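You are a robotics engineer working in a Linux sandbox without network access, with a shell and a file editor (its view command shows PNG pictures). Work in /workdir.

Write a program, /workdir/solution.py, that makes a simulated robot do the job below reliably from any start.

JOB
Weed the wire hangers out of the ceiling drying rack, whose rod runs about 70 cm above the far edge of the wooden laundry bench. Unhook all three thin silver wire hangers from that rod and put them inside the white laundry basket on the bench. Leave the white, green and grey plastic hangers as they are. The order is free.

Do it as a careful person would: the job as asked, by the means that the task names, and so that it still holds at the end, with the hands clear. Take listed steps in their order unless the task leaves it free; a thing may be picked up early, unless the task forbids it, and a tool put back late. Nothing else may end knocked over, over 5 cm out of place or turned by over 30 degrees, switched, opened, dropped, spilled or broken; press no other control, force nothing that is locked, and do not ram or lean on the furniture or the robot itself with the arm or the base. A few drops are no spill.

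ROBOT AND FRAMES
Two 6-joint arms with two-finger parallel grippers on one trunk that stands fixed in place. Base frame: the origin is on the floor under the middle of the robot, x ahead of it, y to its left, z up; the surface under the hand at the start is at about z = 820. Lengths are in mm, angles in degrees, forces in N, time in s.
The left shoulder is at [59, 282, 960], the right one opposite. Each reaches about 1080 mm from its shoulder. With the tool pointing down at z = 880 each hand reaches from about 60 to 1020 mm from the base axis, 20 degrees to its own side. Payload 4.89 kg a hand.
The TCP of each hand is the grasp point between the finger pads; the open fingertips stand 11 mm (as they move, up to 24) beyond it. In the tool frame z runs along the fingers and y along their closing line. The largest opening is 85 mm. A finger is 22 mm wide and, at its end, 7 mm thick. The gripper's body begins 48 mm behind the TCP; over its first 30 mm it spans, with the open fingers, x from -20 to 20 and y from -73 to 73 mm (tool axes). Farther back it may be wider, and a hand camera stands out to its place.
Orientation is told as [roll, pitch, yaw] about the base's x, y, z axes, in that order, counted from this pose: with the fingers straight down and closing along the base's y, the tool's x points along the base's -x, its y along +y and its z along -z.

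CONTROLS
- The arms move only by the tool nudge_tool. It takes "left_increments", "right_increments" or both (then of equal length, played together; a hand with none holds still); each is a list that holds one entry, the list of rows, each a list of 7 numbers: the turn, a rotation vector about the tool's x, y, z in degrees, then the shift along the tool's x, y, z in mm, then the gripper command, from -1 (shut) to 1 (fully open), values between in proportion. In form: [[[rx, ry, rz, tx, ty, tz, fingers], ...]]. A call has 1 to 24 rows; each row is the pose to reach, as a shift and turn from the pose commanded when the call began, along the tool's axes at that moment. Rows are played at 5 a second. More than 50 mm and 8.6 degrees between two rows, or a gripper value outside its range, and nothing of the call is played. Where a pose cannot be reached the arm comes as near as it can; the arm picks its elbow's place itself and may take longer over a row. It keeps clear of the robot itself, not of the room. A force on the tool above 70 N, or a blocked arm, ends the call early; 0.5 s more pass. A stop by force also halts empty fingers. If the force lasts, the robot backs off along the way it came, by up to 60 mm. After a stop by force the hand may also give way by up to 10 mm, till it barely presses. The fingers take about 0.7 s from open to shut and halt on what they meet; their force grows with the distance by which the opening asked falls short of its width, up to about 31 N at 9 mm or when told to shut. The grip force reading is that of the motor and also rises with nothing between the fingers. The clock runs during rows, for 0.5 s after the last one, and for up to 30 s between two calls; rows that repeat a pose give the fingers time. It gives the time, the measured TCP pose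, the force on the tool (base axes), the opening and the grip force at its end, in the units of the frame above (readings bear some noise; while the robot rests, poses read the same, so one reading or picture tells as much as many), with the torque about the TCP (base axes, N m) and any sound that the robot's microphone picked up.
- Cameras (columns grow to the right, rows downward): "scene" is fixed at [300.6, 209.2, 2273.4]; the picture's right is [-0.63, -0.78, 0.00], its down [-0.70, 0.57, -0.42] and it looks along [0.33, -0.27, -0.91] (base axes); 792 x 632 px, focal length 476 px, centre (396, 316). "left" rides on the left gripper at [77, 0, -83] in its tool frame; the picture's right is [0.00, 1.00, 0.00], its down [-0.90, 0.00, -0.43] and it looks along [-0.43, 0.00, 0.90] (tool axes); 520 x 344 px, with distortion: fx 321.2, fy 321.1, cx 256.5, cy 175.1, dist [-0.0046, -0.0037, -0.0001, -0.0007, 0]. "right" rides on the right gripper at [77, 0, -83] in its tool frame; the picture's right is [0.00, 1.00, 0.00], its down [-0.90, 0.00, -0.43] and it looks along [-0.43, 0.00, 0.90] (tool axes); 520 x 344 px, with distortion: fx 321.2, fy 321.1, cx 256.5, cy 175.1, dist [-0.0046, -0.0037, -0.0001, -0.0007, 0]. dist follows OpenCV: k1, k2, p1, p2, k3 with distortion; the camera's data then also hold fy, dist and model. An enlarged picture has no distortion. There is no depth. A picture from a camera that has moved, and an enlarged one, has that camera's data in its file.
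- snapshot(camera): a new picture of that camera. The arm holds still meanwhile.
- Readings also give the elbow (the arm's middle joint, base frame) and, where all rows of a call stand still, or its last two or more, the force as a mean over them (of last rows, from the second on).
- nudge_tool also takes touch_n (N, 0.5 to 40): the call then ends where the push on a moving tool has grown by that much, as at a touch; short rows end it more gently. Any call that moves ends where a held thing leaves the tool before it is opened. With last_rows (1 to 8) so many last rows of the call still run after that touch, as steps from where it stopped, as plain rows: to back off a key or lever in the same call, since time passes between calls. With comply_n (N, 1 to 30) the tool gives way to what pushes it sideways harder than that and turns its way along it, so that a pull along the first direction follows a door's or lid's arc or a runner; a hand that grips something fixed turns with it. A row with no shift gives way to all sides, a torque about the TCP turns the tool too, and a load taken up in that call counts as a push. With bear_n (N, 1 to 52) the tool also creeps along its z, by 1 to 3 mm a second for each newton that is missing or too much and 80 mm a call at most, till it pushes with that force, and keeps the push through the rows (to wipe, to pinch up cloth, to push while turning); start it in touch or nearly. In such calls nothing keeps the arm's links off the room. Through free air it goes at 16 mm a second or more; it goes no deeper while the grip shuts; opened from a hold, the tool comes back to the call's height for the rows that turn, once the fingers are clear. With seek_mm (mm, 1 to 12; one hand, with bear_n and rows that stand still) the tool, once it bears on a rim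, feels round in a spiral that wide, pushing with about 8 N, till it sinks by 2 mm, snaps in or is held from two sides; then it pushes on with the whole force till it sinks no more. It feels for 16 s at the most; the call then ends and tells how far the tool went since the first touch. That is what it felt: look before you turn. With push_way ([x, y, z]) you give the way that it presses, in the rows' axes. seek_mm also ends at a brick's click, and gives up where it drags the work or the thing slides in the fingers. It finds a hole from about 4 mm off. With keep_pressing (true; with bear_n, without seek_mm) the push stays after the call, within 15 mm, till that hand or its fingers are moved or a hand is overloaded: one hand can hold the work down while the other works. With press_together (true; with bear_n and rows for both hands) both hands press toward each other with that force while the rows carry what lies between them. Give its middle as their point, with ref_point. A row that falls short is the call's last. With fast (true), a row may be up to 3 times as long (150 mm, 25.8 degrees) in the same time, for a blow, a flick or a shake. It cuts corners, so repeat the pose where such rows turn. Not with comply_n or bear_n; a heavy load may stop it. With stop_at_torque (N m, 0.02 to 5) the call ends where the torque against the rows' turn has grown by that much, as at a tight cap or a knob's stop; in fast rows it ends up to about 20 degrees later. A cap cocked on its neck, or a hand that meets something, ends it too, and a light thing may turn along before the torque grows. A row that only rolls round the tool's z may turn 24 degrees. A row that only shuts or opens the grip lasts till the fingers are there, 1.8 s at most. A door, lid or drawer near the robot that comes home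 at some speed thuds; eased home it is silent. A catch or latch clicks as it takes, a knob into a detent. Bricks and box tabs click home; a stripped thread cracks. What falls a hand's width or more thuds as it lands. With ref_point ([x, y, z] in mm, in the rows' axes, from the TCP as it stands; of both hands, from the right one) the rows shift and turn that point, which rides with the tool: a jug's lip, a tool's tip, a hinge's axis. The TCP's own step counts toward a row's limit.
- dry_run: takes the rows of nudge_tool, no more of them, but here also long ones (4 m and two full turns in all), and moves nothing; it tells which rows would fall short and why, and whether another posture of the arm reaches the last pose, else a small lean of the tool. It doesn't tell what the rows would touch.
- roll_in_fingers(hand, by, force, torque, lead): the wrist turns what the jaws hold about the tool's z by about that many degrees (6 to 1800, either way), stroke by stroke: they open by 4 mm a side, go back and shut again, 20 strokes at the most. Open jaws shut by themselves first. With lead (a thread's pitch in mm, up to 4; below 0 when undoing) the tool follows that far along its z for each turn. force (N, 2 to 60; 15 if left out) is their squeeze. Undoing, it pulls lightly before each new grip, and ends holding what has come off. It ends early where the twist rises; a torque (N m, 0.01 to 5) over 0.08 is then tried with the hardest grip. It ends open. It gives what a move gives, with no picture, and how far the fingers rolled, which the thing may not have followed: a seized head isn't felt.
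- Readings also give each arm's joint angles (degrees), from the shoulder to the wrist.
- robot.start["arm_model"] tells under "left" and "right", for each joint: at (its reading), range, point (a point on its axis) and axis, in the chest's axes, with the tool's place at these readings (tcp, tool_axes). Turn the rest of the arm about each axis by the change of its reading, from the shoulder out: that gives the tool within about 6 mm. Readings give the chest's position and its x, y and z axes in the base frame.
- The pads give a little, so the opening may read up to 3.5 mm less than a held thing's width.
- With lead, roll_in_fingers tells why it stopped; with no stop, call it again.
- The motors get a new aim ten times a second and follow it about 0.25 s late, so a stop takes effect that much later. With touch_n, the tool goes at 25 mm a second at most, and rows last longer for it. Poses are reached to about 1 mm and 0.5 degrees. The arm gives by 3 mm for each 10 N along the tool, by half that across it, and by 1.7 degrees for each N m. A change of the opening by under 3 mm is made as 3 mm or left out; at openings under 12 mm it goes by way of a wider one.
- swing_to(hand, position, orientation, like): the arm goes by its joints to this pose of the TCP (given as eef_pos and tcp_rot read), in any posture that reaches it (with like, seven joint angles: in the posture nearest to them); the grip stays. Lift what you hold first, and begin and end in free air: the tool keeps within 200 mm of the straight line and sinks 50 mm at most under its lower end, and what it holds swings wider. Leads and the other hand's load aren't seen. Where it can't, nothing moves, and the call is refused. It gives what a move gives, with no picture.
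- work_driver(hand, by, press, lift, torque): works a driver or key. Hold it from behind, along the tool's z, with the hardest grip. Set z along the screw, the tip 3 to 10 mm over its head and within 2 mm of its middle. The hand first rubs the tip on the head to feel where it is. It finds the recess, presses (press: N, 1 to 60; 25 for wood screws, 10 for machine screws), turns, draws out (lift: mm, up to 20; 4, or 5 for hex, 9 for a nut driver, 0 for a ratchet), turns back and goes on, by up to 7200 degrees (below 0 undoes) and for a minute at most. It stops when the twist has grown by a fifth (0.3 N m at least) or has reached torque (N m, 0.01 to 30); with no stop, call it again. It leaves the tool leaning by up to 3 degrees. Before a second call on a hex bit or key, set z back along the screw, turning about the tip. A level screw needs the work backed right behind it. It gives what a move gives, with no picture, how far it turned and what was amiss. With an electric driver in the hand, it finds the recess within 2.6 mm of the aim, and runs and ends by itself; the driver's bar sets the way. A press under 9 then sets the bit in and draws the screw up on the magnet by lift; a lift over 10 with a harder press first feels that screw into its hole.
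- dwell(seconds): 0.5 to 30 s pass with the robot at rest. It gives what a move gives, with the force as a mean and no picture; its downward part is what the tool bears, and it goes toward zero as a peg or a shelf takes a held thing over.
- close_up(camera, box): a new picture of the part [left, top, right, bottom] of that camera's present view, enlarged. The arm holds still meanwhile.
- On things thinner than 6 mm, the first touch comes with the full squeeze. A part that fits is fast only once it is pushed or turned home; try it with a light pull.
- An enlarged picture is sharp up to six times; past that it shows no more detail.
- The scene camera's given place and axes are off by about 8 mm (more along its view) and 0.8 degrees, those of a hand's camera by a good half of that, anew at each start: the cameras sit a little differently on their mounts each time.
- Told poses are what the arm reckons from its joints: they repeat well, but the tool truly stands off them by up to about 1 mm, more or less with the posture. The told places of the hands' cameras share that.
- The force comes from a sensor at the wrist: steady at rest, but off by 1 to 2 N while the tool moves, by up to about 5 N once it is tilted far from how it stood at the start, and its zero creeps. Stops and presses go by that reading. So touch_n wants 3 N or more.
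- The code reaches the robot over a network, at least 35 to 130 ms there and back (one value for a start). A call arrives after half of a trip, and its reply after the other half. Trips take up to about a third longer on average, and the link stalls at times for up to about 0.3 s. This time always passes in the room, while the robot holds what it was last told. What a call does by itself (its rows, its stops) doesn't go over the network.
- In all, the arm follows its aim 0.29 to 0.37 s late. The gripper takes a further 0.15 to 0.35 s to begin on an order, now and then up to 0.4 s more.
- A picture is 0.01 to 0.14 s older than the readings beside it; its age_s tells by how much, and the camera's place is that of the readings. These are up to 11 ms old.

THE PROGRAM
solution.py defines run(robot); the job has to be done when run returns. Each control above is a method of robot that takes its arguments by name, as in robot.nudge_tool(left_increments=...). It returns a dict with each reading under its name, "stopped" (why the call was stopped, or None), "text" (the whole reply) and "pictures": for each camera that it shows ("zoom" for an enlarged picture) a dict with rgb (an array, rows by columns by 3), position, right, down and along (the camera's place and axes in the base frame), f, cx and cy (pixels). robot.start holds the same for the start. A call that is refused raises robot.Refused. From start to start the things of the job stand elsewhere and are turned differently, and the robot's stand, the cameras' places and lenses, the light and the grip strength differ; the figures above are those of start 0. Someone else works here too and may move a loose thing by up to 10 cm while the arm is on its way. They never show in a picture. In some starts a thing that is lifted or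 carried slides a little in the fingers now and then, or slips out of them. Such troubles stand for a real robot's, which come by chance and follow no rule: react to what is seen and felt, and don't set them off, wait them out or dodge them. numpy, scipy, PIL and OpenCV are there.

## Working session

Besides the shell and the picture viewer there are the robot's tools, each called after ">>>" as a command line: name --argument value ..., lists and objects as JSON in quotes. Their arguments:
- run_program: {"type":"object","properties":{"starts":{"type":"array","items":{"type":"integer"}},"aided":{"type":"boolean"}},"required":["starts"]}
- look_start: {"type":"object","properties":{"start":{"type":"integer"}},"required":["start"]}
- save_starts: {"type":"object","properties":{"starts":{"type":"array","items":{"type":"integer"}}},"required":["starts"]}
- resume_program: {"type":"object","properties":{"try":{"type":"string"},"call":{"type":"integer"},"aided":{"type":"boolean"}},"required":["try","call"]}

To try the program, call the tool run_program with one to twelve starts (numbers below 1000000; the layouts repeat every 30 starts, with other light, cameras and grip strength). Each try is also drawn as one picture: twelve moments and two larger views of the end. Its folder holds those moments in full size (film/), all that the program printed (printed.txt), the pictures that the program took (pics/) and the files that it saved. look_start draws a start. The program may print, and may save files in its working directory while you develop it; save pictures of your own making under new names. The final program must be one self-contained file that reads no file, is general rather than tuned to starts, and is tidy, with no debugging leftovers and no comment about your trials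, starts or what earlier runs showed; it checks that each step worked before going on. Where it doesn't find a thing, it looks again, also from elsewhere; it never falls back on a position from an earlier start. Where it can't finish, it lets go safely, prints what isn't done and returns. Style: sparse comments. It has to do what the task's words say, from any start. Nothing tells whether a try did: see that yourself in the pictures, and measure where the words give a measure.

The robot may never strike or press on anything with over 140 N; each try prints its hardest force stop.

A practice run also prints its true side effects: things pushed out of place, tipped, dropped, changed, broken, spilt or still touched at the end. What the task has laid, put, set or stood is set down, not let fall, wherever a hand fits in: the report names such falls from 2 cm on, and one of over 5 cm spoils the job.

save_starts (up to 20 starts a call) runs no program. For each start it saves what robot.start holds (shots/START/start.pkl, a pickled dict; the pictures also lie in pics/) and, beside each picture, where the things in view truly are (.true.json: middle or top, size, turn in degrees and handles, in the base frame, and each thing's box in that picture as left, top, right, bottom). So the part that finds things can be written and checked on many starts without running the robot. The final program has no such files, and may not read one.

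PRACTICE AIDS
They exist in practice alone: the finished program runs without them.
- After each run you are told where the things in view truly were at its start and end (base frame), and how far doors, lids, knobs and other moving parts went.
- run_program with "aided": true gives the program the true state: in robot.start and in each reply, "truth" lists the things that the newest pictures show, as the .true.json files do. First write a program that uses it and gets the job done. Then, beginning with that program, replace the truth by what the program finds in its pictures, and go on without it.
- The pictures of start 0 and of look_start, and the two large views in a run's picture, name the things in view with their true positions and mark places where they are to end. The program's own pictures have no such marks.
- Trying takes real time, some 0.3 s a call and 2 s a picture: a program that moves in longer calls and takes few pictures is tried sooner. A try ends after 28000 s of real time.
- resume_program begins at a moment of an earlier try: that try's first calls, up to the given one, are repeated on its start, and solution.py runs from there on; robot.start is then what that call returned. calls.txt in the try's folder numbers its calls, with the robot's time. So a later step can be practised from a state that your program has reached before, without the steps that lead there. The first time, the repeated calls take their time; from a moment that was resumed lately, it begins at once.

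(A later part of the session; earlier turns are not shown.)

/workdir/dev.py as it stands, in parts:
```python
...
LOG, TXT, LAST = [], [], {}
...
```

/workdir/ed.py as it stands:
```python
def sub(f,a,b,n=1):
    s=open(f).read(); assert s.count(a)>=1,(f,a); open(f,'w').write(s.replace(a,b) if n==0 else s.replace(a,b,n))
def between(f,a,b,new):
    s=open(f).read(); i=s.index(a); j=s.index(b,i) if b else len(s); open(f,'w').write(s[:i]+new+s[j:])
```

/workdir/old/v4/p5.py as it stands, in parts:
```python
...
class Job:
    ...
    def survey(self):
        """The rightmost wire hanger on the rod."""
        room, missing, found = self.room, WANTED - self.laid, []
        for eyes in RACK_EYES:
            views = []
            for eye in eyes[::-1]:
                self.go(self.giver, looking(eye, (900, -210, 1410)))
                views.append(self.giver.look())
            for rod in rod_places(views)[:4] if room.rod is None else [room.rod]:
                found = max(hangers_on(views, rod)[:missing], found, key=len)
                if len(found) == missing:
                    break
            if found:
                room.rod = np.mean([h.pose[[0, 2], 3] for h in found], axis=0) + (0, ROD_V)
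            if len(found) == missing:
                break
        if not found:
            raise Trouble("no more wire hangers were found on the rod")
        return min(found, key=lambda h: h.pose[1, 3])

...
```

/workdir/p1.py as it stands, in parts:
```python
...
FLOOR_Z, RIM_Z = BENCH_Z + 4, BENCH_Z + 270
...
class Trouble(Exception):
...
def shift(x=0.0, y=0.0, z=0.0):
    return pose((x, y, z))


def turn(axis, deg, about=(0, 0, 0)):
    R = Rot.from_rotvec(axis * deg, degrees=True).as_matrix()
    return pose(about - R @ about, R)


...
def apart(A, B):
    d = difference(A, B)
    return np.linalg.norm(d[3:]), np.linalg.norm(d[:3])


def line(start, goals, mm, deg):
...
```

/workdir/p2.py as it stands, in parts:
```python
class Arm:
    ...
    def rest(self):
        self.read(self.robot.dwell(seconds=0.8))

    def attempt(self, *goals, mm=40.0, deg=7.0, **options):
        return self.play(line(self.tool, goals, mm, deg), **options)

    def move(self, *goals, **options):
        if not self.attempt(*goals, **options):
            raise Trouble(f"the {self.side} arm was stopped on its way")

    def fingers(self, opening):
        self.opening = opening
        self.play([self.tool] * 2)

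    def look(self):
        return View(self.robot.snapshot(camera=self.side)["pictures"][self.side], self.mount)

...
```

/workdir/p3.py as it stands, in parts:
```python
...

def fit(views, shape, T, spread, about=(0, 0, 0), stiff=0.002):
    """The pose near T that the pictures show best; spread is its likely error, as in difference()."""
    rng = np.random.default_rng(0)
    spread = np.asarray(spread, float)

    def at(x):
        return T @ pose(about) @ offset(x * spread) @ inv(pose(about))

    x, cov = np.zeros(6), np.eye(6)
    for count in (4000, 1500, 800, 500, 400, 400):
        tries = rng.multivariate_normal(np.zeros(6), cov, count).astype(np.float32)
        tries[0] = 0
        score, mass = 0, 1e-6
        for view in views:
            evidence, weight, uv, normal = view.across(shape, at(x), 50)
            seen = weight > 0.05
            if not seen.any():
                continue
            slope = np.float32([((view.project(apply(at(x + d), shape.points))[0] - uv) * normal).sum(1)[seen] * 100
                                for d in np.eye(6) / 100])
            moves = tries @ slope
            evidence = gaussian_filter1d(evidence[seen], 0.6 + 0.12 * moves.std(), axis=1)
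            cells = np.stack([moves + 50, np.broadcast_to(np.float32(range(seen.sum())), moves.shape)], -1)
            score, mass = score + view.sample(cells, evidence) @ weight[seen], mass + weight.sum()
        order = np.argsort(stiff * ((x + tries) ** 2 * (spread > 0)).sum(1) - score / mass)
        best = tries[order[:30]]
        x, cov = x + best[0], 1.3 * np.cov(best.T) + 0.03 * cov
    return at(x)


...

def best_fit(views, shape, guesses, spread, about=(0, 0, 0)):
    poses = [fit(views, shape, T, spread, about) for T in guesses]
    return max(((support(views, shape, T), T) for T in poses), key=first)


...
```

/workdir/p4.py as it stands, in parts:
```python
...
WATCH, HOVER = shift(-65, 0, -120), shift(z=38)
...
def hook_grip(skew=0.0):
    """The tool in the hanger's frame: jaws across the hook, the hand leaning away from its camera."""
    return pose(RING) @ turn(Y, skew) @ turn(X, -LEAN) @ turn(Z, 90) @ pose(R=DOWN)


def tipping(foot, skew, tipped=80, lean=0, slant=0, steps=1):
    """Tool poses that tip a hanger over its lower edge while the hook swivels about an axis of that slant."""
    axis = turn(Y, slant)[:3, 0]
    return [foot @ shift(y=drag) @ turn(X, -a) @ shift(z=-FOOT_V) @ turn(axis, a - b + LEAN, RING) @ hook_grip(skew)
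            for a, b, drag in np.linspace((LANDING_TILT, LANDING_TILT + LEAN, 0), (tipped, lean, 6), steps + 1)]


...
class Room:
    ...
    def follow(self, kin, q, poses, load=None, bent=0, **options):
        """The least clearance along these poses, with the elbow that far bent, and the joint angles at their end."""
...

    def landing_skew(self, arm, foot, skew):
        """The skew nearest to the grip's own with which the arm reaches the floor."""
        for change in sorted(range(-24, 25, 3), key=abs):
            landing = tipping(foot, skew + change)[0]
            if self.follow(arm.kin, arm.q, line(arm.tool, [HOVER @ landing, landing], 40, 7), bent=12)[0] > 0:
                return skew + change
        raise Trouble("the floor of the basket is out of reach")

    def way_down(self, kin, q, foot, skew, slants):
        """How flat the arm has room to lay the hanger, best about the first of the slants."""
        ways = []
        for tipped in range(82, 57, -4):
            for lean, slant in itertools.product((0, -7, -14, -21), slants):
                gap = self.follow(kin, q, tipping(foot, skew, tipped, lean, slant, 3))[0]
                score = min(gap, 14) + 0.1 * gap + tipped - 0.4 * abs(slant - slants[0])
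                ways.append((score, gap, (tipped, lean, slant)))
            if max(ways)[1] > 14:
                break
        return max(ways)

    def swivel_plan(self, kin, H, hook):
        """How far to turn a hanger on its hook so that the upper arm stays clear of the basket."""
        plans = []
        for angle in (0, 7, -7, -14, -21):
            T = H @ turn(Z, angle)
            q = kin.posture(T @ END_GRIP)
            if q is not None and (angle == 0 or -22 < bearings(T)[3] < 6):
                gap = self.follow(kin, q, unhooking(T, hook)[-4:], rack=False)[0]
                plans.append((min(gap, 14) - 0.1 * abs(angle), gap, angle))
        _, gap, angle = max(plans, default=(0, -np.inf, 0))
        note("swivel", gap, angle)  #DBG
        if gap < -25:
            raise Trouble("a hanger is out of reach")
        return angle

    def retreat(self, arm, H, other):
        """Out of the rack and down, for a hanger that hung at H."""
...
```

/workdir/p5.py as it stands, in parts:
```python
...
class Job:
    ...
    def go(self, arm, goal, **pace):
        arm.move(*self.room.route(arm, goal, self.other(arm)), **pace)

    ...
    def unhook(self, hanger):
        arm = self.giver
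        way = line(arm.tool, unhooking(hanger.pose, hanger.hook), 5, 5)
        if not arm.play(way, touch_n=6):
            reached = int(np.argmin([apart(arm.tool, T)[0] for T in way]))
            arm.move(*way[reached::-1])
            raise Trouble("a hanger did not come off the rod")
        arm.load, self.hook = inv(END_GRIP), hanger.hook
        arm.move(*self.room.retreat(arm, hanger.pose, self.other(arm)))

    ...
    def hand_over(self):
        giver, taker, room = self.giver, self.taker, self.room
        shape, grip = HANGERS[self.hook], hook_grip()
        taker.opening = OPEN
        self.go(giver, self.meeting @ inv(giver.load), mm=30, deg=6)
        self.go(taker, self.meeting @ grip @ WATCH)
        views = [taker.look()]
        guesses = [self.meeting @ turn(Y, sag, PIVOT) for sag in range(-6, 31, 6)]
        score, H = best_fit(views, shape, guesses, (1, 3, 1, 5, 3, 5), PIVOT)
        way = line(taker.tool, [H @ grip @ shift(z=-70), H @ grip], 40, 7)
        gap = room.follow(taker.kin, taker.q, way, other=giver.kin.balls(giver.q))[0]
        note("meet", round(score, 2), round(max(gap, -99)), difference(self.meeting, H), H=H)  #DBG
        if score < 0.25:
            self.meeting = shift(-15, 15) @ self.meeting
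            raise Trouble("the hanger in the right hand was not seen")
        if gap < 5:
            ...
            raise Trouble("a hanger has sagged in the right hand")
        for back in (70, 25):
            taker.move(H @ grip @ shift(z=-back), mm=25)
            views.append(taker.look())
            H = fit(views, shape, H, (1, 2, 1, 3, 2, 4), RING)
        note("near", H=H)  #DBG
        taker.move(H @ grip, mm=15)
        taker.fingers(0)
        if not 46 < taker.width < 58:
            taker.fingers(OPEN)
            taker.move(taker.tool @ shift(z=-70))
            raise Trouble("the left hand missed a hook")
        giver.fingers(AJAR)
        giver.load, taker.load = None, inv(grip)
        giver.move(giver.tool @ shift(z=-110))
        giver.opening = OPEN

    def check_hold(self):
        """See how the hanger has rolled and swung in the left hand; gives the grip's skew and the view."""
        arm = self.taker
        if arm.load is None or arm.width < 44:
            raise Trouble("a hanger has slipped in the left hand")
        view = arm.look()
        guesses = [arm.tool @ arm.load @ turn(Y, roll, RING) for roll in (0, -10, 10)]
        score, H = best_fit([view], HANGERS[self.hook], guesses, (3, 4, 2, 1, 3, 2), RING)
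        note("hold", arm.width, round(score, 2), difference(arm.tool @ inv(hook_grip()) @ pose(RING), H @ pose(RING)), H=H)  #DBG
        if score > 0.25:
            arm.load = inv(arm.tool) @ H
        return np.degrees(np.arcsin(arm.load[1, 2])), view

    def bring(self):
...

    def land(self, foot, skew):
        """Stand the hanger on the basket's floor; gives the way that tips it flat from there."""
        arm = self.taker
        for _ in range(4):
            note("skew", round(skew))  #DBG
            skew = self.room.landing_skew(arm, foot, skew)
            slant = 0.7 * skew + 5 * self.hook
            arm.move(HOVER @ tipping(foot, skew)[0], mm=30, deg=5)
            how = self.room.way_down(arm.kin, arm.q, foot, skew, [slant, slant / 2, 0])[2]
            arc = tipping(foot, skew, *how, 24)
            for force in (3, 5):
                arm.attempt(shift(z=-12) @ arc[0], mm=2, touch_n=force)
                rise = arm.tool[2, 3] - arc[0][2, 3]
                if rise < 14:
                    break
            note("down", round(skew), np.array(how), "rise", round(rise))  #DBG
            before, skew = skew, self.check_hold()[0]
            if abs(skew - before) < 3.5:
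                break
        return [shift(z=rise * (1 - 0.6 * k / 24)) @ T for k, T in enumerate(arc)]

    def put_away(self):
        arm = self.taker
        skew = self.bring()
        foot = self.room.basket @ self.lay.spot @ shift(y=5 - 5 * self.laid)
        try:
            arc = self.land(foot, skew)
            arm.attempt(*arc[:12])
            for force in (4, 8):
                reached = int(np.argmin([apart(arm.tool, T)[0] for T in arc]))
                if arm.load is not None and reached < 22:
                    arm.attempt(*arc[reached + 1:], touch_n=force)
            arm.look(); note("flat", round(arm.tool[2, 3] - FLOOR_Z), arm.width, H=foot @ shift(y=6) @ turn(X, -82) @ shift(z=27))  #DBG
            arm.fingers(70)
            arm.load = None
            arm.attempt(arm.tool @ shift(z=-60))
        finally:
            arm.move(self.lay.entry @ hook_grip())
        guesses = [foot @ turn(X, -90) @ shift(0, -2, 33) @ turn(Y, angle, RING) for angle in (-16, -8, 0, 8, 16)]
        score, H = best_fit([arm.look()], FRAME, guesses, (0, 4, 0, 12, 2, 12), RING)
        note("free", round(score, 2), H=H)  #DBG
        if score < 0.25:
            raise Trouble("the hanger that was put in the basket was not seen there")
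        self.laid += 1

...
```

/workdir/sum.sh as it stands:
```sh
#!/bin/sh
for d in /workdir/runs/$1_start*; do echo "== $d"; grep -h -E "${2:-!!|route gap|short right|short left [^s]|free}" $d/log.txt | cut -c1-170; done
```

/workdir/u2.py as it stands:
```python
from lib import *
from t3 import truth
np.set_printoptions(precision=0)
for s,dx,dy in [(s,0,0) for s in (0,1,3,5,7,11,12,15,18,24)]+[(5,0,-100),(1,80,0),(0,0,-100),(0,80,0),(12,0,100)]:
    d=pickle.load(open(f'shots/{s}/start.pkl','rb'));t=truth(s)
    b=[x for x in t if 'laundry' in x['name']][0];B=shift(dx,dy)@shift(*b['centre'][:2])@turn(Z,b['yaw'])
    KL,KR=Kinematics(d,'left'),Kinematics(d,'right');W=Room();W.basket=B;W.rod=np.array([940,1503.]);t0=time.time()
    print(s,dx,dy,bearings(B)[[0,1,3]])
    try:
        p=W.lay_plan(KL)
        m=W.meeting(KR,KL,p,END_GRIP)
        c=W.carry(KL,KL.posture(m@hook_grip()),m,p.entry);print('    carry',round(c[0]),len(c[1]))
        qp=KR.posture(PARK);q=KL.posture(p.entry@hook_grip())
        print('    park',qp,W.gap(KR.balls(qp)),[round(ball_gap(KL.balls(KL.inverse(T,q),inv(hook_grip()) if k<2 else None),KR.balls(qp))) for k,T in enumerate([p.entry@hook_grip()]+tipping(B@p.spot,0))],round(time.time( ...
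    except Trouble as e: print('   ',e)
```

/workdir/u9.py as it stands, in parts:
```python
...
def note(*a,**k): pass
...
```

```bash
cd /workdir && python - <<'E'
from ed import *
sub('p3.py','''        order = np.argsort(stiff * ((x + tries) ** 2 * (spread > 0)).sum(1) - score / mass)
        best = tries[order[:30]]
''','''        strain = (x + tries) ** 2 * (spread > 0)
        best = tries[np.argsort(0.002 * strain.sum(1) + (strain > 16).sum(1) - score / mass)[:30]]
''')
sub('p3.py',', about=(0, 0, 0), stiff=0.002):',', about=(0, 0, 0)):')
between('p4.py','    def landing_skew(','    def swivel_plan(','''    def way_down(self, kin, q, foot, skew, slants):
        """How flat the arm has room to lay the hanger, best about the first of the slants."""
        ways = []
        for tipped in range(82, 49, -4):
            for lean, slant in itertools.product((0, -7, -14, -21), slants):
                gap = self.follow(kin, q, tipping(foot, skew, tipped, lean, slant, 4), bent=12)[0]
                score = 3 * min(gap, 6) + min(gap, 14) + 0.1 * gap + tipped - 0.4 * abs(slant - slants[0])
                ways.append((score, gap, (tipped, lean, slant)))
            if max(ways)[1] > 14:
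                break
        return max(ways)

    def landing(self, arm, foot, skew, hook):
        """The skew to land with, as near to the grip's own as the arm has room for, and the way down from there."""
        plans = []
        for tried in np.linspace(skew, 0, int(abs(skew) / 3) + 2):
            stand, slant = tipping(foot, tried)[0], 0.7 * tried + 5 * hook
            gap, q = self.follow(arm.kin, arm.q, line(arm.tool, [HOVER @ stand, stand], 40, 7), bent=12)
            if gap > 0:
                score, gap, how = self.way_down(arm.kin, q, foot, tried, [slant, slant / 2, 0])
                plans.append((score - abs(tried - skew), gap, tried, how))
        _, gap, skew, how = max(plans, default=(0, -np.inf, 0, 0))
        note("landing", [(round(max(p[1], -99)), round(p[2]), p[3][0]) for p in plans])  #DBG
        if gap < 0:
            raise Trouble("the floor of the basket is out of reach")
        return skew, tipping(foot, skew, *how, 24)

''')
between('p5.py','    def land(','        guesses = [foot @ turn(X, -90)','''    def land(self, foot, skew):
        """Stand the hanger on the basket's floor; gives the way that tips it flat from there."""
        arm = self.taker
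        for _ in range(4):
            skew, arc = self.room.landing(arm, foot, skew, self.hook)
            arm.move(HOVER @ arc[0], mm=30, deg=5)
            arm.attempt(shift(z=-12) @ arc[0], mm=2, touch_n=3)
            if arm.tool[2, 3] > arc[0][2, 3] + 12:
                arm.attempt(arc[0], mm=2, touch_n=10)
            rise = arm.tool[2, 3] - arc[0][2, 3]
            note("down", round(skew), "rise", round(rise))  #DBG
            before, skew = skew, self.check_hold()[0]
            if abs(skew - before) < 3.5:
                break
        return [shift(z=rise * (1 - 0.6 * k / 24)) @ T for k, T in enumerate(arc)]

    def tip(self, arc):
        arm = self.taker
        arm.attempt(*arc[:12])
        for force in (4, 8):
            reached = arm.nearest(arc)
            if reached > 21 or not arm.spans_hook() or arm.attempt(*arc[reached + 1:], touch_n=force):
                break
            arm.rest()
        arm.look(); note("flat", round(arm.tool[2, 3] - FLOOR_Z), arm.width, [(x['tilt'], x['foot_top_z']) for x in LAST['truth'] or [] if x['name'] == 'wire hanger'])  #DBG
        arm.fingers(70)
        arm.load = None
        arm.attempt(arm.tool @ shift(z=-60))

    def put_away(self):
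        arm = self.taker
        skew = self.bring()
        foot = self.room.basket @ self.lay.spot @ shift(y=5 - 5 * self.laid)
        try:
            self.tip(self.land(foot, skew))
        finally:
            arm.move(self.lay.entry @ hook_grip())
''')
sub('p5.py','''            reached = int(np.argmin([apart(arm.tool, T)[0] for T in way]))
            arm.move(*way[reached::-1])''','''            arm.move(*way[arm.nearest(way)::-1])''')
sub('p5.py','if not 46 < taker.width < 58:','if not taker.spans_hook():')
sub('p5.py','if arm.load is None or arm.width < 44:','if not arm.spans_hook():')
sub('p2.py','    def look(self):','''    def nearest(self, poses):
        return int(np.argmin([apart(self.tool, T)[0] for T in poses]))

    def spans_hook(self):
        return 46 < self.width < 58

    def look(self):''')
sub('p5.py','''        self.go(taker, self.meeting @ grip @ WATCH)
        views = [taker.look()]
''','''        views = []
        for aside in (-50, 0):
            self.go(taker, self.meeting @ grip @ WATCH @ shift(aside))
            views.append(taker.look())
''')
E
./mk.sh; timeout 500 python u2.py | grep -v park
```

```text
1009 solution.py
0 0 0 [530. -51. -12.]
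    lay [-0. -1.] [ 27.  23.   0.  12.  82.   0.   0. -63.]
    meeting [ 430.  150. 1215.   45.   12.   -0.] 31 [  4.  -6.   0.  64.  64.  69. 142.]
    carry 15 42
1 0 0 [ 357. -420.   89.]
    lay [-1.  0.] [  32.   14.   20.   30.   66.    0.    0. -123.]
    meeting [ 380.   10. 1215.   30.   12.    0.] 29 [ 24.   2.   0.  57.  67.  70. 147.]
    carry 46 61
3 0 0 [ 380. -149.  -90.]
    lay [1. 0.] [ 47.  16.   0. -12.  82.  -7.   0.  39.]
    meeting [ 480.   80. 1215.   45.   12.   -0.] 37 [ 12.   4.   0.  55.  68.  71. 151.]
    carry 72 24
5 0 0 [ 356. -250.  -90.]
    lay [-1. -0.] [  47.   17.    0.   22.   82.  -14.    0. -130.]
    meeting [ 430.   80. 1215.   45.   12.   -0.] 28 [ 14.  -2.   0.  61.  69.  71. 152.]
    carry 49 60
7 0 0 [ 352. -135.   83.]
    lay [ 1. -0.] [ 47.  21.   0. -12.  82.  -7.   0.  32.]
    meeting [ 480.   80. 1215.   45.   12.   -0.] 36 [ 12.   4.   0.  55.  68.  71. 151.]
    carry 69 25
11 0 0 [ 407. -162.   74.]
    lay [ 1. -0.] [ 47.  24.   0. -30.  82.  -7.   0.   2.]
    meeting [ 480.   80. 1215.   45.   12.   -0.] 35 [ 12.   4.   0.  55.  68.  71. 151.]
    carry 63 26
12 0 0 [374. 107. -91.]
    lay [ 1. -0.] [ 47.  34.   0.   0.  82. -14.   0.  25.]
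    meeting [ 380.   80. 1215.   45.   12.   -0.] 36 [ 15.  -8.   0.  66.  69.  71. 154.]
    carry 75 22
15 0 0 [ 336. -110.   92.]
    lay [1. 0.] [ 47.  17.   0.   0.  82. -14.   0.  50.]
    meeting [ 480.   80. 1215.   45.   12.   -0.] 37 [ 12.   4.   0.  55.  68.  70. 151.]
    carry 55 24
18 0 0 [ 352. -234.   88.]
    lay [-1.  0.] [  47.   21.    0.   12.   82.  -14.    0. -131.]
    meeting [ 430.   80. 1215.   45.   12.   -0.] 28 [ 14.  -2.   0.  61.  69.  71. 152.]
    carry 49 60
24 0 0 [ 337. -250.  -90.]
    lay [-1. -0.] [  47.   18.    0.   22.   82.  -14.    0. -129.]
    meeting [ 430.   80. 1215.   45.   12.   -0.] 28 [ 14.  -2.   0.  61.  69.  71. 152.]
    carry 49 60
5 0 -100 [ 356. -350.  -90.]
    lay [-1. -0.] [  47.   15.    0.   30.   74.   -7.    0. -125.]
    meeting [ 430.   80. 1215.   45.   12.   -0.] 28 [ 14.  -2.   0.  61.  69.  71. 152.]
    carry 47 64
1 80 0 [ 437. -420.   89.]
    the floor of the basket is out of reach
0 0 -100 [ 530. -151.  -12.]
    lay [-0. -1.] [ 22.  16.   0.  30.  78.   0.   0. -49.]
    meeting [ 430.   80. 1215.   45.   12.   -0.] 32 [ 14.  -2.   0.  61.  69.  71. 152.]
    carry 13 45
0 80 0 [610. -51. -12.]
    lay [-0. -1.] [ 24.  23.   0.  12.  82.   0.   0. -68.]
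    meeting [ 480.  150. 1215.   45.   12.   -0.] 31 [  3.   0.   0.  58.  64.  69. 141.]
    carry 12 44
12 0 100 [374. 207. -91.]
    lay [ 1. -0.] [ 47.  34.   0.   0.  82. -14.   0.  12.]
    meeting [ 380.   80. 1215.   45.   12.   -0.] 35 [ 15.  -8.   0.  66.  69.  71. 154.]
    carry 75 23
```

>>> run_program --starts '[41,61,23,25,28,29,47,48]' --aided true

```text
start 41: the program ran to its end; ended at 332 s after 155 calls; force stops 0; side effects: none; picture: runs/027_start41/film.png
truly, at the start (base frame, mm): wire hanger middle [940.0, -397.0, 1409.0], turned 4.0 degrees; laundry basket middle [407.0, -162.0, 955.0], turned 74.0 degrees; wire hanger middle [940.0, -311.0, 1409.0], turned 163.0 degrees; wire hanger middle [940.0, -241.0, 1409.0], turned -17.0 degrees; plastic hanger middle [592.0, 415.0, 823.0], turned -90.0 degrees; plastic hanger middle [940.0, 289.0, 1410.0], turned 3.0 degrees; sponge middle [300.0, 300.0, 836.0]
truly, at the end (base frame, mm): wire hanger middle [418.0, -176.0, 826.0], turned -101.0 degrees; laundry basket middle [407.0, -162.0, 955.0], turned 74.0 degrees; wire hanger middle [415.0, -170.0, 830.0], turned 78.0 degrees; wire hanger middle [418.0, -166.0, 834.0], turned -105.0 degrees
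truly, parts that move: right rack extension slides from -190 (shut) to 120 (open) mm: 0 at the start, 0 to 0 on the way, 0 at the end; peg jaw turns from 0 (shut) to 16 (open) degrees: -0 at the start, -0 to -0 on the way, -0 at the end; peg jaw turns from 0 (shut) to 16 (open) degrees: -0 at the start, -0 to -0 on the way, -0 at the end; peg jaw turns from 0 (shut) to 16 (open) degrees: -0 at the start, -0 to -0 on the way, -0 at the end; peg jaw turns from 0 (shut) to 16 (open) degrees: -0 at the start, -0 to -0 on the way, -0 at the end; peg jaw turns from 0 (shut) to 16 (open) degrees: -0 at the start, -0 to -0 on the way, -0 at the end; peg jaw turns from 0 (shut) to 16 (open) degrees: -0 at the start, -0 to -0 on the way, -0 at the end; drying rack slides from 0 (shut) to 850 (open) mm: -0 at the start, -0 to -0 on the way, -0 at the end
Done: 3 of 3 wire hangers were laid in the basket.

start 61: the program ran to its end; ended at 364 s after 162 calls; force stops 0; side effects: none; picture: runs/027_start61/film.png
truly, at the start (base frame, mm): wire hanger middle [940.0, -397.0, 1409.0], turned 4.0 degrees; laundry basket middle [357.0, -420.0, 955.0], turned 89.0 degrees; wire hanger middle [940.0, -311.0, 1409.0], turned 163.0 degrees; wire hanger middle [940.0, -241.0, 1409.0], turned -17.0 degrees; plastic hanger middle [592.0, 415.0, 823.0], turned -90.0 degrees; plastic hanger middle [940.0, 289.0, 1410.0], turned 3.0 degrees; sponge middle [300.0, 300.0, 836.0]
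truly, at the end (base frame, mm): wire hanger middle [345.0, -401.0, 826.0], turned 84.0 degrees; laundry basket middle [357.0, -418.0, 955.0], turned 89.0 degrees; wire hanger middle [345.0, -405.0, 830.0], turned -89.0 degrees; wire hanger middle [345.0, -398.0, 870.0], turned 91.0 degrees
truly, parts that move: right rack extension slides from -190 (shut) to 120 (open) mm: 0 at the start, 0 to 0 on the way, 0 at the end; sock clip turns from 0 (shut) to 30 (open) degrees: -0 at the start, -0 to -0 on the way, -0 at the end; peg jaw turns from 0 (shut) to 16 (open) degrees: -0 at the start, -0 to -0 on the way, -0 at the end; peg jaw turns from 0 (shut) to 16 (open) degrees: -0 at the start, -0 to -0 on the way, -0 at the end; peg jaw turns from 0 (shut) to 16 (open) degrees: -0 at the start, -0 to -0 on the way, -0 at the end; drying rack slides from 0 (shut) to 850 (open) mm: -0 at the start, -0 to -0 on the way, -0 at the end
Done: 3 of 3 wire hangers were laid in the basket.

start 23: the program ran to its end; ended at 301 s after 143 calls; force stops 0; side effects: none; picture: runs/027_start23/film.png
truly, at the start (base frame, mm): wire hanger middle [940.0, -247.0, 1409.0], turned 4.0 degrees; laundry basket middle [362.0, -127.0, 955.0], turned 90.0 degrees; wire hanger middle [940.0, -160.0, 1409.0], turned 163.0 degrees; wire hanger middle [940.0, -91.0, 1409.0], turned -17.0 degrees
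truly, at the end (base frame, mm): wire hanger middle [388.0, -137.0, 826.0], turned -85.0 degrees; laundry basket middle [362.0, -127.0, 955.0], turned 90.0 degrees; wire hanger middle [384.0, -125.0, 830.0], turned 93.0 degrees; wire hanger middle [371.0, -133.0, 834.0], turned -84.0 degrees
truly, parts that move: right rack extension slides from -190 (shut) to 120 (open) mm: 0 at the start, 0 to 0 on the way, 0 at the end; sock clip turns from 0 (shut) to 30 (open) degrees: -0 at the start, -0 to -0 on the way, -0 at the end; sock clip turns from 0 (shut) to 30 (open) degrees: -0 at the start, -0 to -0 on the way, -0 at the end; sock clip turns from 0 (shut) to 30 (open) degrees: -0 at the start, -0 to -0 on the way, -0 at the end; peg jaw turns from 0 (shut) to 16 (open) degrees: -0 at the start, -0 to -0 on the way, -0 at the end; peg jaw turns from 0 (shut) to 16 (open) degrees: -0 at the start, -0 to -0 on the way, -0 at the end; peg jaw turns from 0 (shut) to 16 (open) degrees: -0 at the start, -0 to -0 on the way, -0 at the end; peg jaw turns from 0 (shut) to 16 (open) degrees: -0 at the start, -0 to -0 on the way, -0 at the end
Done: 3 of 3 wire hangers were laid in the basket.

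start 25: the program ran to its end; ended at 333 s after 151 calls; force stops 0; side effects: none; picture: runs/027_start25/film.png
truly, at the start (base frame, mm): wire hanger middle [940.0, -197.0, 1409.0], turned 4.0 degrees; laundry basket middle [380.0, -111.0, 955.0], turned -90.0 degrees; wire hanger middle [940.0, -110.0, 1409.0], turned 163.0 degrees; wire hanger middle [940.0, -41.0, 1409.0], turned -17.0 degrees; clothes peg middle [692.0, -312.0, 825.0], turned -70.0 degrees; peg jaw middle [700.0, -314.0, 825.0], turned to -0.0 degrees (shut 0.0, open 16.0)
truly, at the end (base frame, mm): wire hanger middle [405.0, -125.0, 826.0], turned -85.0 degrees; laundry basket middle [380.0, -111.0, 955.0], turned -90.0 degrees; wire hanger middle [400.0, -117.0, 830.0], turned 94.0 degrees; wire hanger middle [389.0, -123.0, 834.0], turned -84.0 degrees
truly, parts that move: peg jaw turns from 0 (shut) to 16 (open) degrees: -0 at the start, -0 to -0 on the way, -0 at the end; right rack extension slides from -190 (shut) to 120 (open) mm: 0 at the start, 0 to 0 on the way, 0 at the end; sock clip turns from 0 (shut) to 30 (open) degrees: -0 at the start, -0 to -0 on the way, -0 at the end; sock clip turns from 0 (shut) to 30 (open) degrees: -0 at the start, -0 to -0 on the way, -0 at the end; sock clip turns from 0 (shut) to 30 (open) degrees: -0 at the start, -0 to -0 on the way, -0 at the end; peg jaw turns from 0 (shut) to 16 (open) degrees: -0 at the start, -0 to -0 on the way, -0 at the end; peg jaw turns from 0 (shut) to 16 (open) degrees: -0 at the start, -0 to -0 on the way, -0 at the end; peg jaw turns from 0 (shut) to 16 (open) degrees: -0 at the start, -0 to -0 on the way, -0 at the end
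Done: 3 of 3 wire hangers were laid in the basket.

start 28: the program ran to its end; ended at 384 s after 172 calls; force stops 0; side effects: none; picture: runs/027_start28/film.png
truly, at the start (base frame, mm): wire hanger middle [940.0, -197.0, 1409.0], turned 4.0 degrees; laundry basket middle [380.0, -182.0, 955.0], turned -90.0 degrees; wire hanger middle [940.0, -110.0, 1409.0], turned 163.0 degrees; wire hanger middle [940.0, -41.0, 1409.0], turned -17.0 degrees
truly, at the end (base frame, mm): wire hanger middle [377.0, -175.0, 826.0], turned 103.0 degrees; laundry basket middle [380.0, -182.0, 955.0], turned -90.0 degrees; wire hanger middle [361.0, -186.0, 830.0], turned -90.0 degrees; wire hanger middle [370.0, -185.0, 834.0], turned 89.0 degrees
truly, parts that move: right rack extension slides from -190 (shut) to 120 (open) mm: 0 at the start, 0 to 0 on the way, 0 at the end; sock clip turns from 0 (shut) to 30 (open) degrees: -0 at the start, -0 to -0 on the way, -0 at the end; sock clip turns from 0 (shut) to 30 (open) degrees: -0 at the start, -0 to -0 on the way, -0 at the end; sock clip turns from 0 (shut) to 30 (open) degrees: -0 at the start, -0 to -0 on the way, -0 at the end; peg jaw turns from 0 (shut) to 16 (open) degrees: -0 at the start, -0 to -0 on the way, -0 at the end; peg jaw turns from 0 (shut) to 16 (open) degrees: -0 at the start, -0 to -0 on the way, -0 at the end; peg jaw turns from 0 (shut) to 16 (open) degrees: -0 at the start, -0 to -0 on the way, -0 at the end; peg jaw turns from 0 (shut) to 16 (open) degrees: -0 at the start, -0 to -0 on the way, -0 at the end
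Setback: a hanger did not come off the rod.
Done: 3 of 3 wire hangers were laid in the basket.

start 29: the program ran to its end; ended at 338 s after 150 calls; force stops 0; side effects: none; picture: runs/027_start29/film.png
truly, at the start (base frame, mm): wire hanger middle [940.0, -197.0, 1409.0], turned 4.0 degrees; laundry basket middle [380.0, -182.0, 955.0], turned -90.0 degrees; wire hanger middle [940.0, -110.0, 1409.0], turned 163.0 degrees; wire hanger middle [940.0, -41.0, 1409.0], turned -17.0 degrees
truly, at the end (base frame, mm): wire hanger middle [356.0, -184.0, 826.0], turned 90.0 degrees; laundry basket middle [380.0, -182.0, 955.0], turned -90.0 degrees; wire hanger middle [359.0, -187.0, 830.0], turned -91.0 degrees; wire hanger middle [363.0, -190.0, 834.0], turned 86.0 degrees
truly, parts that move: right rack extension slides from -190 (shut) to 120 (open) mm: 0 at the start, 0 to 0 on the way, 0 at the end; sock clip turns from 0 (shut) to 30 (open) degrees: -0 at the start, -0 to -0 on the way, -0 at the end; peg jaw turns from 0 (shut) to 16 (open) degrees: -0 at the start, -0 to -0 on the way, -0 at the end; peg jaw turns from 0 (shut) to 16 (open) degrees: -0 at the start, -0 to -0 on the way, -0 at the end; peg jaw turns from 0 (shut) to 16 (open) degrees: -0 at the start, -0 to -0 on the way, -0 at the end; peg jaw turns from 0 (shut) to 16 (open) degrees: -0 at the start, -0 to -0 on the way, -0 at the end; peg jaw turns from 0 (shut) to 16 (open) degrees: -0 at the start, -0 to -0 on the way, -0 at the end; peg jaw turns from 0 (shut) to 16 (open) degrees: -0 at the start, -0 to -0 on the way, -0 at the end
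Done: 3 of 3 wire hangers were laid in the basket.

start 47: the program ran to its end; ended at 312 s after 144 calls; force stops 0; side effects: none; picture: runs/027_start47/film.png
truly, at the start (base frame, mm): wire hanger middle [940.0, -197.0, 1409.0], turned 4.0 degrees; laundry basket middle [407.0, -154.0, 955.0], turned -92.0 degrees; wire hanger middle [940.0, -110.0, 1409.0], turned 163.0 degrees; wire hanger middle [940.0, -41.0, 1409.0], turned -17.0 degrees
truly, at the end (base frame, mm): wire hanger middle [431.0, -155.0, 826.0], turned -88.0 degrees; laundry basket middle [407.0, -154.0, 955.0], turned -92.0 degrees; wire hanger middle [426.0, -150.0, 830.0], turned 91.0 degrees; wire hanger middle [416.0, -152.0, 834.0], turned -87.0 degrees
truly, parts that move: right rack extension slides from -190 (shut) to 120 (open) mm: 0 at the start, 0 to 0 on the way, 0 at the end; sock clip turns from 0 (shut) to 30 (open) degrees: -0 at the start, -0 to -0 on the way, -0 at the end; sock clip turns from 0 (shut) to 30 (open) degrees: -0 at the start, -0 to -0 on the way, -0 at the end; sock clip turns from 0 (shut) to 30 (open) degrees: -0 at the start, -0 to -0 on the way, -0 at the end; peg jaw turns from 0 (shut) to 16 (open) degrees: -0 at the start, -0 to -0 on the way, -0 at the end; peg jaw turns from 0 (shut) to 16 (open) degrees: -0 at the start, -0 to -0 on the way, -0 at the end; peg jaw turns from 0 (shut) to 16 (open) degrees: -0 at the start, -0 to -0 on the way, -0 at the end; peg jaw turns from 0 (shut) to 16 (open) degrees: -0 at the start, -0 to -0 on the way, -0 at the end
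Done: 3 of 3 wire hangers were laid in the basket.

start 48: the program ran to its end; ended at 417 s after 181 calls; force stops 0; side effects: none; picture: runs/027_start48/film.png
truly, at the start (base frame, mm): wire hanger middle [940.0, -197.0, 1409.0], turned 4.0 degrees; laundry basket middle [352.0, -234.0, 955.0], turned 88.0 degrees; wire hanger middle [940.0, -110.0, 1409.0], turned 163.0 degrees; wire hanger middle [940.0, -41.0, 1409.0], turned -17.0 degrees; peg jaw middle [615.0, -431.0, 825.0], turned to -0.0 degrees (shut 0.0, open 16.0); clothes peg middle [609.0, -437.0, 825.0], turned -15.0 degrees
truly, at the end (base frame, mm): wire hanger middle [326.0, -224.0, 826.0], turned 94.0 degrees; laundry basket middle [353.0, -230.0, 955.0], turned 87.0 degrees; wire hanger middle [346.0, -226.0, 830.0], turned -78.0 degrees; wire hanger middle [340.0, -227.0, 834.0], turned 89.0 degrees
truly, parts that move: peg jaw turns from 0 (shut) to 16 (open) degrees: -0 at the start, -0 to -0 on the way, -0 at the end; right rack extension slides from -190 (shut) to 120 (open) mm: 0 at the start, 0 to 0 on the way, 0 at the end; sock clip turns from 0 (shut) to 30 (open) degrees: -0 at the start, -0 to -0 on the way, -0 at the end; sock clip turns from 0 (shut) to 30 (open) degrees: -0 at the start, -0 to -0 on the way, -0 at the end; sock clip turns from 0 (shut) to 30 (open) degrees: -0 at the start, -0 to -0 on the way, -0 at the end; peg jaw turns from 0 (shut) to 16 (open) degrees: -0 at the start, -0 to -0 on the way, -0 at the end; peg jaw turns from 0 (shut) to 16 (open) degrees: -0 at the start, -0 to -0 on the way, -0 at the end; peg jaw turns from 0 (shut) to 16 (open) degrees: -0 at the start, -0 to -0 on the way, -0 at the end
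Setback: a hanger did not come off the rod.
Done: 3 of 3 wire hangers were laid in the basket.
```

```bash
cd /workdir && ./sum.sh 027 '!!|settle|flat|meet '
```

```text
== /workdir/runs/027_start23
 30   69.5 meet 0.61 99 [ 0.2  1.2 -0.3 -2.2 -0.9 -3.4] err [ 0.4 -0.2  2.3] 0.3 12 [1142.0, 1447.0]
 48  107.2 flat 27 53.3 [(88, [822.0, 870.0]), (0, [1299.0, 1519.0]), (0, [1299.0, 1519.0])]
 74  162.0 meet 0.58 99 [ 0.2  1.2 -0.2 -0.5 -0.2 -2.6] err [ 0.9 -0.1  0.9] 0.2 13 [1141.0, 1447.0]
 93  200.5 flat 27 53.3 [(90, [824.0, 828.0]), (85, [825.0, 860.0]), (0, [1299.0, 1519.0])]
120  256.4 meet 0.57 98 [-0.4  1.5  0.1 -0.3 -0.2 -2.4] err [ 1.2 -0.3 -0.1] -0.1 13 [1139.0, 1448.0]
139  295.5 flat 28 53.3 [(90, [824.0, 828.0]), (90, [828.0, 832.0]), (90, [827.0, 874.0])]
== /workdir/runs/027_start25
 30   72.1 meet 0.58 96 [-0.2  0.4 -0.3 -1.2 -1.5 -2.5] err [2.  1.3 1.6] 0.3 12 [1143.0, 1446.0]
 49  112.8 flat 28 53.2 [(88, [823.0, 873.0]), (0, [1299.0, 1519.0]), (0, [1299.0, 1519.0])]
 75  169.3 meet 0.56 98 [-0.   1.  -0.2 -0.7 -1.7 -2.9] err [0.4 1.7 3. ] 0.2 13 [1142.0, 1450.0]
 94  209.6 flat 30 52.1 [(90, [824.0, 828.0]), (93, [814.0, 892.0]), (0, [1299.0, 1519.0])]
121  271.4 meet 0.56 98 [ 0.7  0.   0.1 -0.4 -0.4 -2.1] err [1.3 1.4 3.1] -0.1 12 [1146.0, 1448.0]
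147  327.2 flat 30 52.9 [(90, [824.0, 828.0]), (90, [828.0, 832.0]), (93, [821.0, 889.0])]
== /workdir/runs/027_start28
 30   72.4 meet 0.56 80 [ -0.4   2.4  -0.3  -4.9  -1.4 -10.5] err [ 2.1  0.8 -0.6] 0.3 14 [1128.0, 1443.0]
 48  112.1 !! ['stopped in row 12 (left hand): the held thing left the tool; the commanded pose is now the measured one']
 49  112.1 flat 156 0.0 [(90, [824.0, 828.0]), (0, [1299.0, 1519.0]), (0, [1299.0, 1519.0])]
 76  172.2 meet 0.56 81 [ 0.1  1.6 -0.2 -2.8 -0.5  0.2] err [ 0.2  0.6 -0.4] 0.2 12 [1143.0, 1449.0]
 99  223.9 flat 30 51.3 [(90, [824.0, 828.0]), (103, [786.0, 951.0]), (0, [1299.0, 1519.0])]
122  272.4 !! setback a hanger did not come off the rod
147  328.6 meet 0.55 84 [  2.    5.3   0.3  -4.6   3.1 -15. ] err [ 1.4  1.1 -0.1] -0.4 17 [1115.0, 1445.0]
168  377.7 flat 29 53.1 [(90, [824.0, 828.0]), (90, [828.0, 832.0]), (84, [829.0, 858.0])]
== /workdir/runs/027_start29
 30   70.0 meet 0.56 82 [  0.6   8.4   0.3  -8.3   1.3 -26.8] err [ 0.6 -1.1  1. ] -0.4 20 [1094.0, 1444.0]
 50  116.0 flat 28 52.7 [(87, [822.0, 867.0]), (0, [1299.0, 1519.0]), (0, [1299.0, 1519.0])]
 77  176.1 meet 0.55 83 [ 1.4  2.1  0.1 -3.6  1.7 -4.4] err [-0.  -0.3  2.1] -0.2 13 [1139.0, 1449.0]
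 97  223.4 flat 27 53.0 [(90, [824.0, 828.0]), (83, [825.0, 859.0]), (0, [1299.0, 1519.0])]
125  284.2 meet 0.52 82 [ 0.6  2.   0.1 -2.1 -0.2 -4.9] err [ 0.6 -0.4  3.1] -0.1 13 [1137.0, 1450.0]
146  332.2 flat 31 52.0 [(90, [824.0, 828.0]), (90, [828.0, 832.0]), (92, [826.0, 878.0])]
== /workdir/runs/027_start41
 30   72.5 meet 0.6 102 [ 1.7  0.6  0.3  1.5  1.8 -3.9] err [-0.8  0.7  2. ] -0.4 12 [1142.0, 1446.0]
 49  113.6 flat 31 52.2 [(90, [824.0, 877.0]), (0, [1299.0, 1519.0]), (0, [1299.0, 1519.0])]
 75  167.5 meet 0.56 100 [ 0.8  0.9  0.2  0.2  1.  -4.8] err [-1.2  0.2  1.6] -0.2 12 [1142.0, 1444.0]
 95  207.5 flat 66 35.1 [(90, [824.0, 828.0]), (119, [740.0, 1119.0]), (0, [1299.0, 1519.0])]
128  276.3 meet 0.57 100 [  0.3   3.8   0.3  -2.1   0.6 -13.5] err [-0.5  0.6  1.8] -0.3 15 [1122.0, 1445.0]
151  325.7 flat 33 50.3 [(90, [824.0, 828.0]), (90, [828.0, 832.0]), (104, [787.0, 960.0])]
== /workdir/runs/027_start47
 30   71.0 meet 0.54 94 [-0.8  1.2  0.4 -2.1  0.2 -7. ] err [ 0.6 -1.4  3.9] -0.4 13 [1139.0, 1447.0]
 49  111.5 flat 26 53.2 [(85, [821.0, 868.0]), (0, [1299.0, 1519.0]), (0, [1299.0, 1519.0])]
 75  166.2 meet 0.5 102 [ 1.2  2.6 -0.  -3.3  3.2 -7.7] err [ 1.3 -2.1  0.9] 0.0 14 [1133.0, 1446.0]
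 94  205.8 flat 27 53.2 [(90, [824.0, 828.0]), (85, [823.0, 861.0]), (0, [1299.0, 1519.0])]
121  265.5 meet 0.5 99 [ 0.7  2.1  0.5 -2.7  1.6 -8.5] err [ 1.3 -1.3  2.7] -0.5 13 [1134.0, 1446.0]
140  305.6 flat 26 53.2 [(90, [824.0, 828.0]), (90, [828.0, 832.0]), (88, [829.0, 866.0])]
== /workdir/runs/027_start48
 25   59.9 !! setback a hanger did not come off the rod
 50  115.9 meet 0.53 80 [ 0.2  0.4  0.6  0.4  0.7 -7. ] err [-0.1  1.7  5. ] -0.6 13 [1141.0, 1448.0]
 70  162.7 flat 26 53.0 [(83, [822.0, 860.0]), (0, [1299.0, 1519.0]), (0, [1299.0, 1519.0])]
 97  224.7 meet 0.53 79 [-0.5  1.   0.1  0.8  0.5 -6.1] err [-0.1  0.8  4.4] -0.1 13 [1140.0, 1447.0]
129  294.2 flat 53 51.7 [(90, [824.0, 828.0]), (83, [819.0, 923.0]), (0, [1299.0, 1519.0])]
157  362.8 meet 0.5 80 [ -0.5   8.1   0.3  -5.3  -0.7 -31.9] err [-1.5  1.3  4.9] -0.3 20 [1093.0, 1443.0]
177  410.9 flat 29 51.3 [(90, [824.0, 828.0]), (90, [828.0, 832.0]), (102, [798.0, 933.0])]
== /workdir/runs/027_start61
 30   72.2 meet 0.56 81 [ 1.6  0.5  0.4 -0.4  2.4 -3.8] err [ 0.5 -0.1  4.9] -0.4 12 [1145.0, 1449.0]
 50  119.9 flat 78 53.1 [(66, [823.0, 916.0]), (0, [1299.0, 1519.0]), (0, [1299.0, 1519.0])]
 77  177.3 meet 0.54 81 [ 1.2  0.2 -0.1 -1.3  2.6 -3.5] err [0.6 0.  2.2] 0.1 12 [1145.0, 1444.0]
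 97  224.8 flat 78 53.1 [(90, [824.0, 828.0]), (69, [820.0, 924.0]), (0, [1299.0, 1519.0])]
125  286.6 meet 0.53 81 [ 0.2  1.2 -0.2  0.4  0.7 -6.9] err [-0.4 -0.6  4. ] 0.2 12 [1141.0, 1444.0]
158  357.7 flat 105 52.8 [(90, [824.0, 828.0]), (90, [828.0, 832.0]), (58, [822.0, 950.0])]
```

```bash
cd /workdir && for s in 28 48; do grep -B9 'setback' runs/027_start$s/log.txt | cut -c1-165; grep -A12 'setback' runs/027_start$s/log.txt | grep -E 'neck|pre|grip' | cut -c1-140; echo; done; grep -E '^(11[89]|12[0-2]) ' runs/027_start28/calls.txt | tr '\n' ';';grep -E '^(11[3-7]) ' runs/027_start28/calls.txt | tr '\n' ';'; for s in 28 41 48 61; do echo; grep -E 'hold|down|flat' runs/027_start$s/log.txt | sed 's/ err.*//' | cut -c12-75; done
```

```text
103  229.8 free 0.61 err [ 3.1 -3.6  1.3] 0.1 90 [824.0, 828.0]
111  243.7 rod [ 940.2 1501.7] [(-40, 0.51), (-7, 0.2), (9, 0.2), (-20, 0.15), (103, 0.23), (129, 0.2), (73, 0.23), (80, 0.2)]
111  243.7 neck 2.21 err [-1.3 -1.9  1.2] -0.3 0 [1299.0, 1519.0]
111  243.7 lay [-1. -0.] [  46.7   25.8    0.    12.    82.   -14.     0.  -133.7]
111  243.7 meeting [ 430.   80. 1215.   45.   12.   -0.] 28 [ 13.6  -2.1   0.   61.1  68.8  70.7 152.2]
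111  243.7 swivel 23.08400462854462 0
114  256.7 pre 0.6 err [-1.3 -1.4  0.8] -0.2 0 [1299.0, 1519.0]
118  263.3 grip 3.9 err [ 0.6 -0.8  0.8] -0.2 0 [1297.0, 1520.0]
119  265.6 short right stopped in row 8 (right hand): the force on the tool changed b 47 0 [-3.4, -1.5, -2.9]
122  272.4 !! setback a hanger did not come off the rod
131  285.8 neck 2.42 err [-1.8 -1.7  0.9] -0.4 1 [1295.0, 1523.0]
134  298.4 pre 0.58 err [-1.8 -1.5  1.6] -0.2 1 [1295.0, 1523.0]
138  305.0 grip 3.9 err [-0.4  0.9  2.6] 0.8 2 [1297.0, 1523.0]

 14   27.8 neck 2.26 err [-2.1  1.  -1.5] 0.0 0 [1299.0, 1519.0]
 14   27.8 neck -1.81 err [-0.4  2.5 -3.3] -0.2 0 [1299.0, 1519.0]
 14   27.8 neck 1.49 err [-0.2  2.4 -2. ] 0.4 0 [1299.0, 1519.0]
 14   27.8 lay [-1.  0.] [  46.7   21.5    0.    12.    82.   -14.     0.  -131.4]
 14   27.8 meeting [ 430.   80. 1215.   45.   12.   -0.] 28 [ 13.6  -2.2   0.   61.2  68.8  70.7 152.2]
 14   27.8 swivel 20.65580494852604 0
 17   43.7 pre 0.64 err [-0.2  2.8 -2.3] 0.1 0 [1299.0, 1519.0]
 21   50.1 grip 4.1 err [-0.2  2.8 -2.3] 0.1 0 [1299.0, 1519.0]
 22   52.6 short right stopped in row 9 (right hand): the force on the tool changed b 44 0 [-2.8, 7.0, -1.0]
 25   59.9 !! setback a hanger did not come off the rod
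 34   73.5 neck -2.27 err [-2.6  1.7 -2.5] -0.0 0 [1299.0, 1519.0]
 34   73.5 neck 1.28 err [-1.5  3.1 -1.7] 0.7 0 [1299.0, 1519.0]
 34   73.5 neck 2.39 err [-3.2  0.2 -1.2] -0.1 0 [1299.0, 1519.0]
 37   86.0 pre 0.59 err [-1.5  2.7 -1.8] 0.6 0 [1299.0, 1519.0]
 41   92.5 grip 4.1 err [ 0.5  2.6 -1.8] 0.6 1 [1297.0, 1521.0]

118 263.4 s snapshot;119 265.6 s nudge_tool;120 267.5 s nudge_tool;121 269.5 s nudge_tool;122 272.4 s nudge_tool;113 256.7 s nudge_tool;114 256.8 s snapshot;115 259.1 s nudge_tool;116 261.6 s nudge_tool;117 263.3 s nudge_tool;
hold 53.1 0.6 [ 0.2  0.8  0.1  0.1 -1.7  1.4]
hold 52.4 0.57 [-0.4  6.9  1.1  0.2 -0.5  0.4]
down -7 rise 12
hold 52.0 0.61 [ 0.4  9.3  6.7 -0.1 -0.2  0.2]
flat 156 0.0 [(90, [824.0, 828.0]), (0, [1299.0, 1519.0]), (0, [
hold 53.1 0.61 [ 0.1 -1.8  0.8  1.  -0.7 -0.4]
hold 53.1 0.51 [-0.5 -1.4  0.8 -0.1  0.3  1.2]
down 1 rise 11
hold 52.4 0.59 [ 0.  -5.8  1.6 -0.2 -1.1  0.5]
down 3 rise 8
hold 52.4 0.57 [ 0.  -5.8  1.6 -0.2 -1.1  0.5]
flat 30 51.3 [(90, [824.0, 828.0]), (103, [786.0, 951.0]), (0, [
hold 53.1 0.6 [ 0.4  0.4  0.  -0.4  0.4 -0.6]
hold 53.1 0.55 [ 0.  -1.5 -0.2 -1.7  1.4  0.1]
down 1 rise 1
hold 53.1 0.53 [ 0.2 -0.3 -0.1 -1.3  0.5  0.3]
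flat 29 53.1 [(90, [824.0, 828.0]), (90, [828.0, 832.0]), (84, [

hold 53.3 0.59 [-0.1 -1.8 -0.6 -0.7  0.2 -0.2]
hold 52.5 0.67 [-0.1  6.  -0.4  0.2 -0.2 -0.4]
down -6 rise 10
hold 52.5 0.57 [ 1.6  9.2 -1.1  0.1 -1.1 -0.6]
flat 31 52.2 [(90, [824.0, 877.0]), (0, [1299.0, 1519.0]), (0, [
hold 53.3 0.58 [-0.  -2.  -0.3 -0.9 -0.2 -1.1]
hold 52.5 0.67 [-0.1 -5.9 -1.  -1.  -0.3 -0.3]
down 6 rise 1
hold 52.5 0.51 [ 0.3 -8.6 -2.  -0.1 -0.6 -0.1]
flat 66 35.1 [(90, [824.0, 828.0]), (119, [740.0, 1119.0]), (0, 
hold 53.3 0.6 [-0.4  1.1  0.1 -0.2  0.3  1.3]
hold 52.9 0.65 [-0.5  3.8  0.2  0.6 -0.2  1.4]
down -4 rise 7
hold 52.5 0.51 [ 1.2  8.4  0.3  0.6 -1.4  2.1]
down -6 rise 5
hold 52.5 0.51 [ 1.2  8.1  0.2  0.3 -1.4  2.2]
flat 33 50.3 [(90, [824.0, 828.0]), (90, [828.0, 832.0]), (104, 

hold 53.0 0.61 [ 0.6  0.  -0.1 -0.2 -1.   0.6]
hold 53.0 0.58 [ 0.   0.5 -0.1 -0.8 -0.1  2.2]
down -1 rise -3
hold 53.0 0.56 [ 0.3 -0.7 -0.3 -0.3 -0.6  3.1]
flat 26 53.0 [(83, [822.0, 860.0]), (0, [1299.0, 1519.0]), (0, [
hold 53.0 0.59 [ 0.1 -3.1  0.1  0.2  1.1 -2.3]
hold 52.7 0.56 [-0.6 -3.8  0.3 -1.2  1.3 -1.8]
down 2 rise 7
hold 52.4 0.54 [ 0.9 -6.3  0.9 -1.1 -0.5  0.2]
down 2 rise 3
hold 52.4 0.53 [ 2.7 -7.1  4.  -1.7 -3.1  2.1]
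down 2 rise 5
hold 52.4 0.55 [ 2.8 -9.   3.7 -2.4 -4.1  5.8]
down 9 rise -2
hold 52.0 0.52 [  1.6 -10.5   4.8  -2.3  -3.4   7.3]
flat 53 51.7 [(90, [824.0, 828.0]), (83, [819.0, 923.0]), (0, [1
hold 53.0 0.58 [ 0.7 -0.4 -0.3 -0.1 -1.4 -0.8]
hold 52.4 0.56 [-0.6  7.6 -0.2 -0.2 -0.4 -0.8]
down -8 rise 2
hold 52.4 0.44 [-0.3  9.8  0.5  0.4 -0.4 -0.5]
flat 29 51.3 [(90, [824.0, 828.0]), (90, [828.0, 832.0]), (102, 

hold 53.1 0.63 [-0.1  1.3  0.5  1.   0.2 -2.4]
hold 53.1 0.59 [-0.5 -0.   0.3  1.1  1.5 -1.3]
down 0 rise -2
hold 53.1 0.54 [ 2.1  0.3  0.1  1.3  0.5 -0.7]
flat 78 53.1 [(66, [823.0, 916.0]), (0, [1299.0, 1519.0]), (0, [
hold 53.1 0.62 [ 0.1  2.1  0.4 -0.1 -1.2  0.1]
hold 53.1 0.58 [-0.  -0.4  0.2 -1.  -0.4  0.5]
down 0 rise -2
hold 53.1 0.5 [ 2.  -0.3  0.5 -0.9 -0.1  0.4]
flat 78 53.1 [(90, [824.0, 828.0]), (69, [820.0, 924.0]), (0, [1
hold 53.1 0.64 [-0.  0.  0.  0.  0.  0.]
hold 53.1 0.58 [-0.1 -0.2  0.1 -0.5  0.3 -1.1]
down 0 rise 1
hold 53.1 0.45 [ 7.  12.   1.5 -0.2 -0.6 -0.7]
down 0 rise 3
hold 53.1 0.47 [ 7.2 21.9  3.3  0.4 -1.8  0.9]
down 0 rise 1
hold 53.1 0.45 [ 7.8 12.   1.2  0.9 -2.1  3.3]
down 0 rise 9
hold 53.1 0.43 [ 7.5 10.8  1.5  0.3 -2.5  3.9]
flat 105 52.8 [(90, [824.0, 828.0]), (90, [828.0, 832.0]), (58, 
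```

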